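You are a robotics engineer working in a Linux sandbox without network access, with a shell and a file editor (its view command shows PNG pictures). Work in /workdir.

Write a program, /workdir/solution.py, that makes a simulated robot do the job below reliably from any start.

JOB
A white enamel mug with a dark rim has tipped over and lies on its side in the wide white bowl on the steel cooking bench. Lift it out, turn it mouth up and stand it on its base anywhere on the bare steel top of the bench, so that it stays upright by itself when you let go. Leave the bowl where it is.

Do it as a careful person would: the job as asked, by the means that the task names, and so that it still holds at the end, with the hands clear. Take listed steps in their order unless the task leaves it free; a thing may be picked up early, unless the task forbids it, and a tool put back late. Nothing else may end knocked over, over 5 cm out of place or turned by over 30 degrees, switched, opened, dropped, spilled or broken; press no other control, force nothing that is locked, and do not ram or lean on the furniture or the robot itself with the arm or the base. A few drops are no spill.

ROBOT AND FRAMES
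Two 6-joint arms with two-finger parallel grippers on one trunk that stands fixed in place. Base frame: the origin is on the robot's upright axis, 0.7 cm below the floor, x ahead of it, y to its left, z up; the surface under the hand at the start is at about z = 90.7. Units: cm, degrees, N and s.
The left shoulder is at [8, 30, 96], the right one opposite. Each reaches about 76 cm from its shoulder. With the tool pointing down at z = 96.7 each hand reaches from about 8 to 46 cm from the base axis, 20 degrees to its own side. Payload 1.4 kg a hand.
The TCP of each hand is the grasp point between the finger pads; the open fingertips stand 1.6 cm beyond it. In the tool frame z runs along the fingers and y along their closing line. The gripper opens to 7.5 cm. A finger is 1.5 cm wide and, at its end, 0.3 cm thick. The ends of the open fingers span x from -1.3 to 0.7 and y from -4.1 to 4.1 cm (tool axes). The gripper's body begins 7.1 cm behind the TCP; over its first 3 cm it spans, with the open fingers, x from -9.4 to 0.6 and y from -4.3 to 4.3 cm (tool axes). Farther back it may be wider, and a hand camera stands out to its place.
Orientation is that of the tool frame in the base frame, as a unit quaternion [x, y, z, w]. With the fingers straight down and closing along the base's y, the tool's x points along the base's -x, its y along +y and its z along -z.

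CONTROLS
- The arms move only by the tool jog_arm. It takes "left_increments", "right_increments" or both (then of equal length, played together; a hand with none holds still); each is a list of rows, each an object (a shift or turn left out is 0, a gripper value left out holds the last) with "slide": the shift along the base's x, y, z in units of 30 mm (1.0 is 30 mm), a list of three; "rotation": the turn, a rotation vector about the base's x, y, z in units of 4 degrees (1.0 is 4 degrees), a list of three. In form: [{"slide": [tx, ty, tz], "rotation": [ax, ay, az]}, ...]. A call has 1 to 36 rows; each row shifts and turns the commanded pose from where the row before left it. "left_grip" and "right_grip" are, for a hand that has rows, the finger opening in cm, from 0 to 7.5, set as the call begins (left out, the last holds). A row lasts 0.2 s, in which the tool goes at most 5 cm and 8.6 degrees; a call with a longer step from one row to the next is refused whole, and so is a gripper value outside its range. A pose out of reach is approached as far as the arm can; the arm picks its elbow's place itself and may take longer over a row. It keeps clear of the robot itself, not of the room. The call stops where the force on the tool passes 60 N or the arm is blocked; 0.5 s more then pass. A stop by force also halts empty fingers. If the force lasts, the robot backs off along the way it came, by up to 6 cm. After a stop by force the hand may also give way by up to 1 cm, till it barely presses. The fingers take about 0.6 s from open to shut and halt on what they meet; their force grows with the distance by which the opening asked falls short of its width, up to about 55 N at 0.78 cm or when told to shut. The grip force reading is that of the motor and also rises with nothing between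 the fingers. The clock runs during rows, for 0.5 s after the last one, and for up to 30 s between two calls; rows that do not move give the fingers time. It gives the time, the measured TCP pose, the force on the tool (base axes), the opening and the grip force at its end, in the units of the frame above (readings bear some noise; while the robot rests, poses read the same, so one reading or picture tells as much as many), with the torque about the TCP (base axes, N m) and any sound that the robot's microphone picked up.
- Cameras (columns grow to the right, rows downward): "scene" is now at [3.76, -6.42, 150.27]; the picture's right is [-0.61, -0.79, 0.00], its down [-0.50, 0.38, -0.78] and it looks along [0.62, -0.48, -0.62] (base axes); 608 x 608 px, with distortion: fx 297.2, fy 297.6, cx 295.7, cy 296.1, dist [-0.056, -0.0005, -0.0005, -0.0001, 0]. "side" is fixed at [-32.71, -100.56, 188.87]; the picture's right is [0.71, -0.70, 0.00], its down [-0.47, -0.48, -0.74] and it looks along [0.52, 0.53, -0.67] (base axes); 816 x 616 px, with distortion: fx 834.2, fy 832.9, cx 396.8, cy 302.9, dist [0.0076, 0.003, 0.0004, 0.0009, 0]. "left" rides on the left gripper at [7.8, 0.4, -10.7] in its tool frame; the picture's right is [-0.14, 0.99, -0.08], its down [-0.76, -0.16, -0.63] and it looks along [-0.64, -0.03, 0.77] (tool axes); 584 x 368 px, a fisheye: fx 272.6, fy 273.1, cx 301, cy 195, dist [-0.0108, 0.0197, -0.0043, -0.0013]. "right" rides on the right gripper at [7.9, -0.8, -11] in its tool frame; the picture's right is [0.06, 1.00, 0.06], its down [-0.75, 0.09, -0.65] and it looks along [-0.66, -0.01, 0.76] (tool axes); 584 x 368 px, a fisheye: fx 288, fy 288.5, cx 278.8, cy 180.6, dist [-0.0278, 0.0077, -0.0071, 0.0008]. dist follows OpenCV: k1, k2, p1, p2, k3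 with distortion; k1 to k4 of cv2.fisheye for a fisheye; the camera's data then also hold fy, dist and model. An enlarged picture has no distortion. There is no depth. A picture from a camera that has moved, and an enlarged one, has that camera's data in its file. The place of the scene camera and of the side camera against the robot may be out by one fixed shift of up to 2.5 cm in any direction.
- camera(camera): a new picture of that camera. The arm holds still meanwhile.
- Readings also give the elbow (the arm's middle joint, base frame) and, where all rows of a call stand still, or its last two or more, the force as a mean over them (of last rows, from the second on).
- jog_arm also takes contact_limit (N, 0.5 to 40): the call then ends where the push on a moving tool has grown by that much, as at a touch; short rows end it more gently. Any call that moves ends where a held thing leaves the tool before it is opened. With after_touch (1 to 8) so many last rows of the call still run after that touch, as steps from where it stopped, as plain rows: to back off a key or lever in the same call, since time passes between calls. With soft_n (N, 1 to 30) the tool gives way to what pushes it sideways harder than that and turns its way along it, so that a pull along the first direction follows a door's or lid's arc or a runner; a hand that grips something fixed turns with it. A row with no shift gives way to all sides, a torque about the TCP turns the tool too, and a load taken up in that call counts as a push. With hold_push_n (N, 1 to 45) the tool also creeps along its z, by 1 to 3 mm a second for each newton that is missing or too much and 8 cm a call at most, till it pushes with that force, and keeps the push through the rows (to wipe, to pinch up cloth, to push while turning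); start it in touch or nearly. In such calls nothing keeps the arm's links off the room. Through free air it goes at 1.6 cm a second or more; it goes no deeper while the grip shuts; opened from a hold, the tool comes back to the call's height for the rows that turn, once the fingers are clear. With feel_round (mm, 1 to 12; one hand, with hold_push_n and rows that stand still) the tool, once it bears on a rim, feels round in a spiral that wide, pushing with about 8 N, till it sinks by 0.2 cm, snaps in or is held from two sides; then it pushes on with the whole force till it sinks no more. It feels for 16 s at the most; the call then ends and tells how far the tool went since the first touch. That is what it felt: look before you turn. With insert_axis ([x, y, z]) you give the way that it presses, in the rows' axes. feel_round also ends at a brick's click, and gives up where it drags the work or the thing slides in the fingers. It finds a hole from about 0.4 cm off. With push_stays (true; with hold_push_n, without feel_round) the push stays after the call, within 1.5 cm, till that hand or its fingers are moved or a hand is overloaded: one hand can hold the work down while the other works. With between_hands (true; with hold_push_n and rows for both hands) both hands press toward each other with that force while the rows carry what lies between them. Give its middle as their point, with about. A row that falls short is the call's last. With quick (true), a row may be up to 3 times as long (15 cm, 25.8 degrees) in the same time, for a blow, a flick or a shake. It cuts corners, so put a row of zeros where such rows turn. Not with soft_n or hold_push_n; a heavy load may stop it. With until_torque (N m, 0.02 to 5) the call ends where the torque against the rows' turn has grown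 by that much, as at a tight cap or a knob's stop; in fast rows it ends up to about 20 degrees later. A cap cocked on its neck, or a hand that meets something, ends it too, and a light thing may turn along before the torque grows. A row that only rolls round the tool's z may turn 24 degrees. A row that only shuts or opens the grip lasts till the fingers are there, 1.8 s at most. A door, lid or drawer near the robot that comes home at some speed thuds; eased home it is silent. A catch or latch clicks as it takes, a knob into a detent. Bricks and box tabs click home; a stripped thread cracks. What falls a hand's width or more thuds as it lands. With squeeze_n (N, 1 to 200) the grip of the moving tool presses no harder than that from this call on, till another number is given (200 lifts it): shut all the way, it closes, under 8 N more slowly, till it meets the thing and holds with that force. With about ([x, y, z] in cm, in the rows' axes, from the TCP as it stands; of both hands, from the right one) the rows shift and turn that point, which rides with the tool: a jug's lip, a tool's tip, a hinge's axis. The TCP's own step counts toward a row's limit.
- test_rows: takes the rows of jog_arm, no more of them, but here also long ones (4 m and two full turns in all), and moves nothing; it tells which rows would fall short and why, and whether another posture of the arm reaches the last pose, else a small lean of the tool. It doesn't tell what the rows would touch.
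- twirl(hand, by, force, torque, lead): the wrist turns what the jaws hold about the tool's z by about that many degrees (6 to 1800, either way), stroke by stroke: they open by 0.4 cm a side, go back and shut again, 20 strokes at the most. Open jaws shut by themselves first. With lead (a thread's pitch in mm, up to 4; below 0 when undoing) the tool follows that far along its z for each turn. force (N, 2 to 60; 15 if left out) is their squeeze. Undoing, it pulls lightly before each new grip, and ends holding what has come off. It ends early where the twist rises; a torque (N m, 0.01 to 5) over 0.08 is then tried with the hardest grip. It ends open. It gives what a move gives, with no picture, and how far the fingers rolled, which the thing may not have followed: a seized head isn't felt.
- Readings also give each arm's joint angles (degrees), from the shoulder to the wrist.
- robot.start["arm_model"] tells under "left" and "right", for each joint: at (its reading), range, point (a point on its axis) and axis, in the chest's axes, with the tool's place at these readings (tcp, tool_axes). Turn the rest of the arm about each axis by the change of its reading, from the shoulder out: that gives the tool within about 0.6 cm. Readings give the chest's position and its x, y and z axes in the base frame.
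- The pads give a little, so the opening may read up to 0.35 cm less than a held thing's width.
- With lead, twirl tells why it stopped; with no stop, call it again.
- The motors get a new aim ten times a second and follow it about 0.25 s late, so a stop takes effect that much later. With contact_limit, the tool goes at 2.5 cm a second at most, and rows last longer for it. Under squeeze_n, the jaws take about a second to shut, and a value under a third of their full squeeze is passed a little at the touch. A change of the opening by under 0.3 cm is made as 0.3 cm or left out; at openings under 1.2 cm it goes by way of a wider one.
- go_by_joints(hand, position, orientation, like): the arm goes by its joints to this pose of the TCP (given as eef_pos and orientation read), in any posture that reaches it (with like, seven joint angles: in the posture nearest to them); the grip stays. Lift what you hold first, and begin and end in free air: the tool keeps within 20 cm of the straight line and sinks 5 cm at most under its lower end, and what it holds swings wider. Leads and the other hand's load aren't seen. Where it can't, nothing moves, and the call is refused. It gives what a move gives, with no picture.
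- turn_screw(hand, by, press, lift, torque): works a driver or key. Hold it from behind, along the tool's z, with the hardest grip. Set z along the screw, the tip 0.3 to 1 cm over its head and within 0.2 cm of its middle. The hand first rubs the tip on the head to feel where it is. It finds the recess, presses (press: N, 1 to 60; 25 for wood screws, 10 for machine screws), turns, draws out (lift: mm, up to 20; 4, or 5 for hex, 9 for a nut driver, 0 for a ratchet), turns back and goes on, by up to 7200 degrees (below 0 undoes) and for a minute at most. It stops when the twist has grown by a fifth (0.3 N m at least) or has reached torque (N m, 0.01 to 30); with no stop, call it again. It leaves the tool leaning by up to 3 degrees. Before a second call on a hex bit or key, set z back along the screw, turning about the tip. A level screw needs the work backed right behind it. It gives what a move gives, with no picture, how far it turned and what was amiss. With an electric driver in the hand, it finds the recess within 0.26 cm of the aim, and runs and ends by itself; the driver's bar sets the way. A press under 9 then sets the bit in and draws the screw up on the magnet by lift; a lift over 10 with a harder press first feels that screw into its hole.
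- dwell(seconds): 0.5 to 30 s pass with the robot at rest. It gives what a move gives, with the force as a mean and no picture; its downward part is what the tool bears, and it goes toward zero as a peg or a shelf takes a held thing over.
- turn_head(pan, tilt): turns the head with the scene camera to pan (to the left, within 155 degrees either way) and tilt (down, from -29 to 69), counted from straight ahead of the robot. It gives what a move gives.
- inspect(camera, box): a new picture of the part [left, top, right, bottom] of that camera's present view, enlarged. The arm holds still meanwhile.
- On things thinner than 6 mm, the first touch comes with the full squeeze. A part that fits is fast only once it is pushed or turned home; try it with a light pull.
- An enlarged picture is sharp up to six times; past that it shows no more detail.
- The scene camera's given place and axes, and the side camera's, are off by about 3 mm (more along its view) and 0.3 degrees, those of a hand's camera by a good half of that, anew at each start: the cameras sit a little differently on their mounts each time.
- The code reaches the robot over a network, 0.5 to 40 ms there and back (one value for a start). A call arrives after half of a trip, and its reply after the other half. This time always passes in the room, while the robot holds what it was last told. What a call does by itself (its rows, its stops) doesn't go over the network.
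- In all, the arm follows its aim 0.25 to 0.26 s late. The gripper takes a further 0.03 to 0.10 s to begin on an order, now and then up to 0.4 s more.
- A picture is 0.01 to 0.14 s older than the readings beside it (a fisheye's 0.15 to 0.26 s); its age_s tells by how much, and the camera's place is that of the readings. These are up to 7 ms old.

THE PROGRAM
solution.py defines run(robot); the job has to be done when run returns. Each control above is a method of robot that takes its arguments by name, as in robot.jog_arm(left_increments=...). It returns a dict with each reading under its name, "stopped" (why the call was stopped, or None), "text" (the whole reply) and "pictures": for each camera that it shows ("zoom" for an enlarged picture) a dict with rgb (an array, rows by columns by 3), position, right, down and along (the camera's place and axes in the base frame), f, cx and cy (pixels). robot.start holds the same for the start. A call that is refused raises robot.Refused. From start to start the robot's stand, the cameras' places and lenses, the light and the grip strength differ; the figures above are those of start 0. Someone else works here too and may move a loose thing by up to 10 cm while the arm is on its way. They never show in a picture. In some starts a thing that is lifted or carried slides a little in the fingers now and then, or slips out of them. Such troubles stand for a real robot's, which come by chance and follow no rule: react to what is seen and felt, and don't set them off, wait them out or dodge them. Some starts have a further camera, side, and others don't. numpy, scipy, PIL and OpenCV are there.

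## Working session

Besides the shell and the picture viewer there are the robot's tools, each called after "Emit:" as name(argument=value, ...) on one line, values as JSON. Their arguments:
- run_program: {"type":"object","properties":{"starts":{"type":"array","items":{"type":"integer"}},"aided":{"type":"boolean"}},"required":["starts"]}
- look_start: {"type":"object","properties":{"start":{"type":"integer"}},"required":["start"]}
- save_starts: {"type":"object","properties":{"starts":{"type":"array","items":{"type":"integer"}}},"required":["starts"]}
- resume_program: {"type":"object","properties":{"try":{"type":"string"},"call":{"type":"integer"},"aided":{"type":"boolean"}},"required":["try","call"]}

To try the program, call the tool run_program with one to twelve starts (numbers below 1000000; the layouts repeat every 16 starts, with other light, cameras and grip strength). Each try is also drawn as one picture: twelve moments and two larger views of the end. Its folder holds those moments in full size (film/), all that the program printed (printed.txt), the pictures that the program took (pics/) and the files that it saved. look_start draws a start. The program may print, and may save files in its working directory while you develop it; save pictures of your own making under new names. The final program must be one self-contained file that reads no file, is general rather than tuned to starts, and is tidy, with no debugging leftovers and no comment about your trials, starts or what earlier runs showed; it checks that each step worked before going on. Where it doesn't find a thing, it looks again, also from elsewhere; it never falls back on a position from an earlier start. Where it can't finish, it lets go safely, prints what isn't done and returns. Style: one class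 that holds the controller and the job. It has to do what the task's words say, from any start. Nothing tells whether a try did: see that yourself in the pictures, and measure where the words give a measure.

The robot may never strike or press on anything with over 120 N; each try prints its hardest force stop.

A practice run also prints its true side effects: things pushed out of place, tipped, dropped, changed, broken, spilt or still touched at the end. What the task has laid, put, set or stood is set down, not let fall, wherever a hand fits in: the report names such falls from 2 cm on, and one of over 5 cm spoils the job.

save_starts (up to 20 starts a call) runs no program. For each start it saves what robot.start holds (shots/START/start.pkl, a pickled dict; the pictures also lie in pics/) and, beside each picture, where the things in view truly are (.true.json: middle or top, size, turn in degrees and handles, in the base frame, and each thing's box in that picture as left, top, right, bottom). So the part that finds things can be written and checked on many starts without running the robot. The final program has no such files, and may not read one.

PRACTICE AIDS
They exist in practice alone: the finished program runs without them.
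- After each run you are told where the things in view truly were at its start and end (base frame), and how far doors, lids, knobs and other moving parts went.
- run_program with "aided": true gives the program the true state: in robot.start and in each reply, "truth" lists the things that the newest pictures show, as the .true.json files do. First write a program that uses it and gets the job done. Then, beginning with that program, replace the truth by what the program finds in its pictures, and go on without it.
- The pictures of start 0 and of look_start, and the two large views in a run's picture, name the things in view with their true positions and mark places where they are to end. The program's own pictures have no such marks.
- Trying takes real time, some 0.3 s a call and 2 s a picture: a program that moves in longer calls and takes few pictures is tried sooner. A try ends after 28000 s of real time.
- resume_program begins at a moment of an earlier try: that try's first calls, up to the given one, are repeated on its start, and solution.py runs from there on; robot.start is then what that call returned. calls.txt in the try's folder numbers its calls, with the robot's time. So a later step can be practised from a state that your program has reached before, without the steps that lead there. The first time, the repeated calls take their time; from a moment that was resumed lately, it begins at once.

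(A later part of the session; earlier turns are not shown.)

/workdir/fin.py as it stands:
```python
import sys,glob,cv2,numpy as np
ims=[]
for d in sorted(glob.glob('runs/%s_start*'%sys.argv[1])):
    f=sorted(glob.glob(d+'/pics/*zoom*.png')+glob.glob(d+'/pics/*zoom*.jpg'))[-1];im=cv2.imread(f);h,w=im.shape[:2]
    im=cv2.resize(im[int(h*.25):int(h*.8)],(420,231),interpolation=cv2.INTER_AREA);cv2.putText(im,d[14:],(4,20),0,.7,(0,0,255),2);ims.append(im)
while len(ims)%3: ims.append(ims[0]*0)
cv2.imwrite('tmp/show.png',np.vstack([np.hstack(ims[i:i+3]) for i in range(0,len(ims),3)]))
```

View /workdir/tmp/show.png

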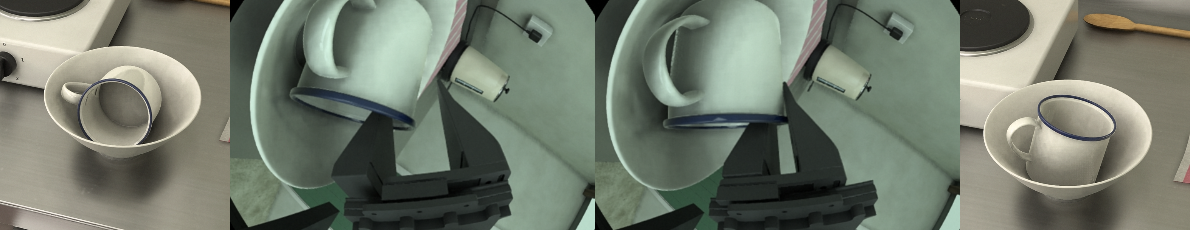

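Emit:
run_program(starts=[112,113,114,115,2051,30007,41234,52345,163456,274567,385678,496789])

```text
start 112: the program ran to its end; ended at 98 s after 86 calls; force stops 0; side effects: none; picture: runs/018_start112/film.png
truly, at the start (base frame, cm): enamel mug middle [52.0, -42.1, 96.4], turned 42.0 degrees; cooking bench top top [56.6, -61.6, 90.7], turned -139.0 degrees; dish cloth middle [42.3, -75.8, 90.8], its own corners [[44.0, -53.7, 90.8], [21.1, -73.4, 90.9], [40.6, -96.8, 90.8], [63.4, -77.0, 90.8]], 100% lying open; noodle bowl middle [50.7, -42.9, 95.0], turned -48.0 degrees; cooking bench drawer middle [46.3, -49.9, 76.8], slid to 0.0 (shut 0.0, open 49.5); moringa sprig middle [33.8, 69.5, 94.5], turned -48.0 degrees; grey folding stand middle [32.2, 71.3, 77.7], turned -80.0 degrees
truly, at the end (base frame, cm): enamel mug middle [32.0, -54.3, 94.6], turned -45.0 degrees; cooking bench top top [56.6, -61.6, 90.7], turned -139.0 degrees; noodle bowl middle [50.7, -42.9, 95.0], turned -48.0 degrees
truly, parts that move: cooking bench drawer slides from 0 (shut) to 495 (open) mm: 0 at the start, 0 to 0 on the way, 0 at the end; right hot plate heat dial turns from 210 (shut) to 0 (open) degrees: 210 at the start, 210 to 210 on the way, 210 at the end; left hot plate heat dial turns from 210 (shut) to 0 (open) degrees: 210 at the start, 210 to 210 on the way, 210 at the end; kettle switch turns from 0 (shut) to 14 (open) degrees: 0 at the start, 0 to 0 on the way, 0 at the end
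The mug stands upright on the bare steel.

start 113: the program ran to its end; ended at 99 s after 89 calls; force stops 0; side effects: none; picture: runs/018_start113/film.png
truly, at the start (base frame, cm): enamel mug middle [64.9, 18.5, 95.6], turned 110.0 degrees; cooking bench top top [83.4, 10.2, 90.0], turned -89.0 degrees; noodle bowl middle [65.1, 17.1, 94.3], turned 20.0 degrees; right hot plate heat dial middle [70.5, 36.5, 94.4], turned to 210.0 degrees (shut 210.0, open 0.0); cooking bench drawer middle [67.8, 10.0, 76.1], slid to 0.0 (shut 0.0, open 49.5); left hot plate heat dial middle [70.2, 59.5, 94.4], turned to 210.0 degrees (shut 210.0, open 0.0)
truly, at the end (base frame, cm): enamel mug middle [60.2, 38.4, 93.9], turned -135.0 degrees; cooking bench top top [83.4, 10.2, 90.0], turned -89.0 degrees; noodle bowl middle [65.1, 17.1, 94.3], turned 20.0 degrees
truly, parts that move: right hot plate heat dial turns from 210 (shut) to 0 (open) degrees: 210 at the start, 210 to 210 on the way, 210 at the end; cooking bench drawer slides from 0 (shut) to 495 (open) mm: 0 at the start, 0 to 0 on the way, 0 at the end; left hot plate heat dial turns from 210 (shut) to 0 (open) degrees: 210 at the start, 210 to 210 on the way, 210 at the end
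The mug stands upright on the bare steel.

start 114: the program ran to its end; ended at 100 s after 90 calls; force stops 0; side effects: none; picture: runs/018_start114/film.png
truly, at the start (base frame, cm): enamel mug middle [61.7, 8.8, 95.9], turned 100.0 degrees; cooking bench top top [80.5, -1.3, 90.4], turned -92.0 degrees; right hot plate heat dial middle [68.7, 25.6, 94.8], turned to 210.0 degrees (shut 210.0, open 0.0); noodle bowl middle [61.6, 7.4, 94.7], turned 15.0 degrees; left hot plate heat dial middle [69.4, 48.5, 94.8], turned to 210.0 degrees (shut 210.0, open 0.0); cooking bench drawer middle [64.8, -0.8, 76.5], slid to 0.0 (shut 0.0, open 49.5); dish cloth middle [81.1, -21.4, 90.5], its own corners [[66.1, -5.1, 90.5], [64.9, -35.3, 90.6], [95.2, -37.1, 90.5], [96.3, -6.8, 90.5]], 100% lying open; hot plate middle [83.1, 36.6, 94.7], turned -92.0 degrees
truly, at the end (base frame, cm): enamel mug middle [57.7, 28.9, 94.1], turned -157.0 degrees; cooking bench top top [80.5, -1.3, 90.4], turned -92.0 degrees; noodle bowl middle [61.4, 7.3, 94.7], turned 16.0 degrees
truly, parts that move: right hot plate heat dial turns from 210 (shut) to 0 (open) degrees: 210 at the start, 210 to 210 on the way, 210 at the end; left hot plate heat dial turns from 210 (shut) to 0 (open) degrees: 210 at the start, 210 to 210 on the way, 210 at the end; cooking bench drawer slides from 0 (shut) to 495 (open) mm: 0 at the start, 0 to 0 on the way, 0 at the end
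The mug stands upright on the bare steel.

start 115: the program ran to its end; ended at 102 s after 90 calls; force stops 0; side effects: none; picture: runs/018_start115/film.png
truly, at the start (base frame, cm): enamel mug middle [70.9, 9.2, 96.7], turned 93.0 degrees; cooking bench top top [88.6, -1.7, 90.7], turned -96.0 degrees; noodle bowl middle [70.7, 7.7, 94.9], turned -6.0 degrees; right hot plate heat dial middle [78.7, 25.9, 95.0], turned to 210.0 degrees (shut 210.0, open 0.0)
truly, at the end (base frame, cm): enamel mug middle [68.3, 29.3, 94.7], turned -155.0 degrees; cooking bench top top [88.6, -1.7, 90.7], turned -96.0 degrees
truly, parts that move: right hot plate heat dial turns from 210 (shut) to 0 (open) degrees: 210 at the start, 210 to 210 on the way, 210 at the end; cooking bench drawer slides from 0 (shut) to 495 (open) mm: 0 at the start, 0 to 0 on the way, 0 at the end; left hot plate heat dial turns from 210 (shut) to 0 (open) degrees: 210 at the start, 210 to 210 on the way, 210 at the end
The mug stands upright on the bare steel.

start 2051: the program ran to its end; ended at 108 s after 101 calls; force stops 0; side effects: none; picture: runs/018_start2051/film.png
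truly, at the start (base frame, cm): enamel mug middle [71.5, 9.2, 96.7], turned 82.0 degrees; cooking bench top top [88.6, -1.7, 90.7], turned -96.0 degrees; noodle bowl middle [71.1, 7.7, 94.9], turned -6.0 degrees; right hot plate heat dial middle [78.7, 25.9, 95.0], turned to 210.0 degrees (shut 210.0, open 0.0)
truly, at the end (base frame, cm): enamel mug middle [66.7, 29.6, 94.7], turned -154.0 degrees; cooking bench top top [88.6, -1.7, 90.7], turned -96.0 degrees
truly, parts that move: right hot plate heat dial turns from 210 (shut) to 0 (open) degrees: 210 at the start, 210 to 210 on the way, 210 at the end; cooking bench drawer slides from 0 (shut) to 495 (open) mm: 0 at the start, 0 to 0 on the way, 0 at the end; left hot plate heat dial turns from 210 (shut) to 0 (open) degrees: 210 at the start, 210 to 210 on the way, 210 at the end
The mug stands upright on the bare steel.

start 30007: the program ran to its end; ended at 105 s after 98 calls; force stops 0; side effects: none; picture: runs/018_start30007/film.png
truly, at the start (base frame, cm): enamel mug middle [71.4, 11.6, 96.2], turned 85.0 degrees; cooking bench top top [89.0, 2.7, 90.8], turned -91.0 degrees; noodle bowl middle [70.9, 10.2, 95.1], turned -5.0 degrees; right hot plate heat dial middle [76.7, 29.3, 95.2], turned to 210.0 degrees (shut 210.0, open 0.0); left hot plate heat dial middle [76.9, 52.3, 95.2], turned to 210.0 degrees (shut 210.0, open 0.0); cooking bench drawer middle [73.4, 2.8, 76.9], slid to 0.0 (shut 0.0, open 49.5)
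truly, at the end (base frame, cm): enamel mug middle [63.6, 29.7, 94.6], turned -115.0 degrees; cooking bench top top [89.0, 2.7, 90.8], turned -91.0 degrees
truly, parts that move: right hot plate heat dial turns from 210 (shut) to 0 (open) degrees: 210 at the start, 210 to 210 on the way, 210 at the end; left hot plate heat dial turns from 210 (shut) to 0 (open) degrees: 210 at the start, 210 to 210 on the way, 210 at the end; cooking bench drawer slides from 0 (shut) to 495 (open) mm: 0 at the start, 0 to 0 on the way, 0 at the end
The mug stands upright on the bare steel.

start 41234: the program ran to its end; ended at 101 s after 89 calls; force stops 0; side effects: none; picture: runs/018_start41234/film.png
truly, at the start (base frame, cm): enamel mug middle [61.6, 8.8, 95.9], turned 109.0 degrees; cooking bench top top [80.5, -1.3, 90.4], turned -92.0 degrees; right hot plate heat dial middle [68.7, 25.6, 94.8], turned to 210.0 degrees (shut 210.0, open 0.0); noodle bowl middle [61.8, 7.4, 94.7], turned 15.0 degrees; left hot plate heat dial middle [69.4, 48.5, 94.8], turned to 210.0 degrees (shut 210.0, open 0.0); cooking bench drawer middle [64.8, -0.8, 76.5], slid to 0.0 (shut 0.0, open 49.5); dish cloth middle [81.1, -21.4, 90.5], its own corners [[66.1, -5.1, 90.5], [64.9, -35.3, 90.6], [95.2, -37.1, 90.5], [96.3, -6.8, 90.5]], 100% lying open; hot plate middle [83.1, 36.6, 94.7], turned -92.0 degrees
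truly, at the end (base frame, cm): enamel mug middle [57.8, 28.6, 94.1], turned -165.0 degrees; cooking bench top top [80.5, -1.3, 90.4], turned -92.0 degrees; noodle bowl middle [61.5, 7.3, 94.7], turned 17.0 degrees
truly, parts that move: right hot plate heat dial turns from 210 (shut) to 0 (open) degrees: 210 at the start, 210 to 210 on the way, 210 at the end; left hot plate heat dial turns from 210 (shut) to 0 (open) degrees: 210 at the start, 210 to 210 on the way, 210 at the end; cooking bench drawer slides from 0 (shut) to 495 (open) mm: 0 at the start, 0 to 0 on the way, 0 at the end
The mug stands upright on the bare steel.

start 52345: the program ran to its end; ended at 97 s after 86 calls; force stops 0; side effects: none; picture: runs/018_start52345/film.png
truly, at the start (base frame, cm): enamel mug middle [50.5, -40.9, 96.9], turned 38.0 degrees; cooking bench top top [56.5, -59.4, 90.4], turned -137.0 degrees; dish cloth middle [42.7, -74.0, 90.5], its own corners [[43.7, -51.9, 90.5], [21.4, -72.3, 90.6], [41.6, -95.1, 90.5], [63.8, -74.6, 90.5]], 100% lying open; noodle bowl middle [49.2, -41.7, 94.6], turned -45.0 degrees; cooking bench drawer middle [45.8, -48.0, 76.4], slid to 0.0 (shut 0.0, open 49.5); moringa sprig middle [44.0, 70.0, 93.7], turned -46.0 degrees; kettle switch middle [21.9, -96.6, 94.2], turned to 0.0 degrees (shut 0.0, open 14.0); moringa sprig middle [42.3, 73.5, 94.1], turned -46.0 degrees
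truly, at the end (base frame, cm): enamel mug middle [31.2, -54.1, 94.6], turned -47.0 degrees; cooking bench top top [56.5, -59.4, 90.4], turned -137.0 degrees; noodle bowl middle [49.1, -41.7, 94.6], turned -45.0 degrees
truly, parts that move: cooking bench drawer slides from 0 (shut) to 495 (open) mm: 0 at the start, 0 to 0 on the way, 0 at the end; kettle switch turns from 0 (shut) to 14 (open) degrees: 0 at the start, 0 to 0 on the way, 0 at the end; right hot plate heat dial turns from 210 (shut) to 0 (open) degrees: 210 at the start, 210 to 210 on the way, 210 at the end; left hot plate heat dial turns from 210 (shut) to 0 (open) degrees: 210 at the start, 210 to 210 on the way, 210 at the end; kettle lid turns from 0 (shut) to 82 (open) degrees: -0 at the start, -0 to -0 on the way, -0 at the end
The mug stands upright on the bare steel.

start 163456: the program ran to its end; ended at 97 s after 87 calls; force stops 0; side effects: none; picture: runs/018_start163456/film.png
truly, at the start (base frame, cm): enamel mug middle [52.0, -42.1, 96.4], turned 41.0 degrees; cooking bench top top [56.6, -61.6, 90.7], turned -139.0 degrees; dish cloth middle [42.3, -75.8, 90.8], its own corners [[44.0, -53.7, 90.8], [21.1, -73.4, 90.9], [40.6, -96.8, 90.8], [63.4, -77.0, 90.8]], 100% lying open; noodle bowl middle [50.7, -42.9, 95.0], turned -48.0 degrees; cooking bench drawer middle [46.3, -49.9, 76.8], slid to 0.0 (shut 0.0, open 49.5); moringa sprig middle [48.0, 68.1, 94.0], turned -48.0 degrees; arm of the folding stand middle [37.1, 72.2, 82.1], turned to 108.6 degrees (shut 0.0, open 130.0); grey folding stand middle [32.2, 71.3, 77.7], turned -80.0 degrees; moringa sprig middle [51.2, 71.9, 96.0], turned -48.0 degrees
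truly, at the end (base frame, cm): enamel mug middle [32.2, -54.8, 94.6], turned -60.0 degrees; cooking bench top top [56.6, -61.6, 90.7], turned -139.0 degrees; noodle bowl middle [50.7, -42.9, 95.0], turned -48.0 degrees
truly, parts that move: cooking bench drawer slides from 0 (shut) to 495 (open) mm: 0 at the start, 0 to 0 on the way, 0 at the end; arm of the folding stand turns from 0 (shut) to 130 (open) degrees: 108.6 at the start, 108.6 to 108.6 on the way, 108.6 at the end; right hot plate heat dial turns from 210 (shut) to 0 (open) degrees: 210 at the start, 210 to 210 on the way, 210 at the end; left hot plate heat dial turns from 210 (shut) to 0 (open) degrees: 210 at the start, 210 to 210 on the way, 210 at the end; kettle switch turns from 0 (shut) to 14 (open) degrees: 0 at the start, 0 to 0 on the way, 0 at the end
The mug stands upright on the bare steel.

start 274567: the program ran to its end; ended at 103 s after 90 calls; force stops 0; side effects: none; picture: runs/018_start274567/film.png
truly, at the start (base frame, cm): enamel mug middle [71.4, 11.5, 96.3], turned 84.0 degrees; cooking bench top top [89.0, 2.7, 90.8], turned -91.0 degrees; noodle bowl middle [70.9, 10.2, 95.1], turned -5.0 degrees; right hot plate heat dial middle [76.7, 29.3, 95.2], turned to 210.0 degrees (shut 210.0, open 0.0); left hot plate heat dial middle [76.9, 52.3, 95.2], turned to 210.0 degrees (shut 210.0, open 0.0); cooking bench drawer middle [73.4, 2.8, 76.9], slid to 0.0 (shut 0.0, open 49.5)
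truly, at the end (base frame, cm): enamel mug middle [65.6, 33.4, 94.6], turned -147.0 degrees; cooking bench top top [89.0, 2.7, 90.8], turned -91.0 degrees
truly, parts that move: right hot plate heat dial turns from 210 (shut) to 0 (open) degrees: 210 at the start, 210 to 210 on the way, 210 at the end; left hot plate heat dial turns from 210 (shut) to 0 (open) degrees: 210 at the start, 210 to 210 on the way, 210 at the end; cooking bench drawer slides from 0 (shut) to 495 (open) mm: 0 at the start, 0 to 0 on the way, 0 at the end
The mug stands upright on the bare steel.

start 385678: the program ran to its end; ended at 99 s after 87 calls; force stops 0; side effects: none; picture: runs/018_start385678/film.png
truly, at the start (base frame, cm): enamel mug middle [26.2, 59.2, 96.7], turned 146.0 degrees; cooking bench top top [45.9, 67.3, 90.1], turned -40.0 degrees; right hot plate heat dial middle [17.6, 74.8, 94.5], turned to 210.0 degrees (shut 210.0, open 0.0); noodle bowl middle [27.8, 58.2, 94.4], turned 56.0 degrees; left hot plate heat dial middle [0.0, 89.6, 94.5], turned to 210.0 degrees (shut 210.0, open 0.0); hot plate middle [17.9, 93.0, 94.4], turned -40.0 degrees; cooking bench drawer middle [35.8, 55.3, 76.2], slid to 0.0 (shut 0.0, open 49.5); saucepan middle [1.2, 102.3, 103.5], turned 170.0 degrees; saucepan lid middle [9.4, 100.8, 110.2], turned 170.0 degrees
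truly, at the end (base frame, cm): enamel mug middle [43.4, 38.1, 94.4], turned -126.0 degrees; cooking bench top top [45.9, 67.3, 90.1], turned -40.0 degrees
truly, parts that move: right hot plate heat dial turns from 210 (shut) to 0 (open) degrees: 210 at the start, 210 to 210 on the way, 210 at the end; left hot plate heat dial turns from 210 (shut) to 0 (open) degrees: 210 at the start, 210 to 210 on the way, 210 at the end; cooking bench drawer slides from 0 (shut) to 495 (open) mm: 0 at the start, 0 to 0 on the way, 0 at the end
The mug stands upright on the bare steel.

start 496789: the program ran to its end; ended at 93 s after 83 calls; force stops 0; side effects: none; picture: runs/018_start496789/film.png
truly, at the start (base frame, cm): enamel mug middle [35.9, 56.6, 97.0], turned 153.0 degrees; cooking bench top top [53.6, 64.4, 90.8], turned -40.0 degrees; right hot plate heat dial middle [25.3, 71.9, 95.2], turned to 210.0 degrees (shut 210.0, open 0.0); noodle bowl middle [37.4, 55.8, 95.1], turned 66.0 degrees; left hot plate heat dial middle [7.7, 86.8, 95.2], turned to 210.0 degrees (shut 210.0, open 0.0); cooking bench drawer middle [43.5, 52.5, 76.9], slid to 0.0 (shut 0.0, open 49.5); hot plate middle [25.6, 90.1, 95.1], turned -40.0 degrees; saucepan middle [9.0, 99.5, 104.2], turned 170.0 degrees
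truly, at the end (base frame, cm): enamel mug middle [49.2, 37.2, 94.9], turned -160.0 degrees; cooking bench top top [53.6, 64.4, 90.8], turned -40.0 degrees; noodle bowl middle [37.4, 55.8, 95.1], turned 66.0 degrees
truly, parts that move: right hot plate heat dial turns from 210 (shut) to 0 (open) degrees: 210 at the start, 210 to 210 on the way, 210 at the end; left hot plate heat dial turns from 210 (shut) to 0 (open) degrees: 210 at the start, 210 to 210 on the way, 210 at the end; cooking bench drawer slides from 0 (shut) to 495 (open) mm: 0 at the start, 0 to 0 on the way, 0 at the end
The mug stands upright on the bare steel.
```

```bash
cd /workdir && cmp solution.py core.py; wc -l solution.py; python3 -m py_compile solution.py; grep -n -i -E "truth|open\(|imwrite|np\.load|pickle" solution.py; python3 fin.py 018
```

```text
1039 solution.py
```

View /workdir/tmp/show.png

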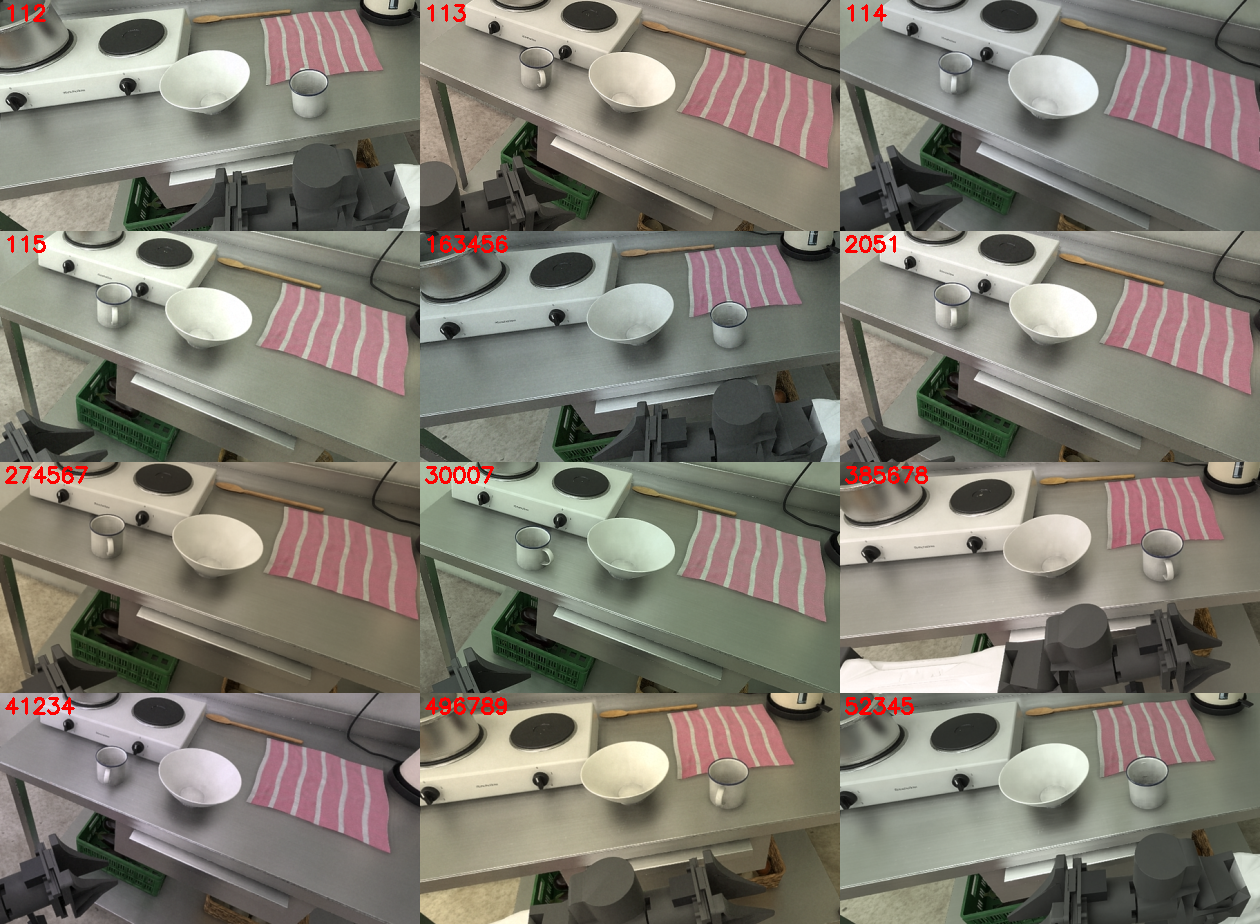

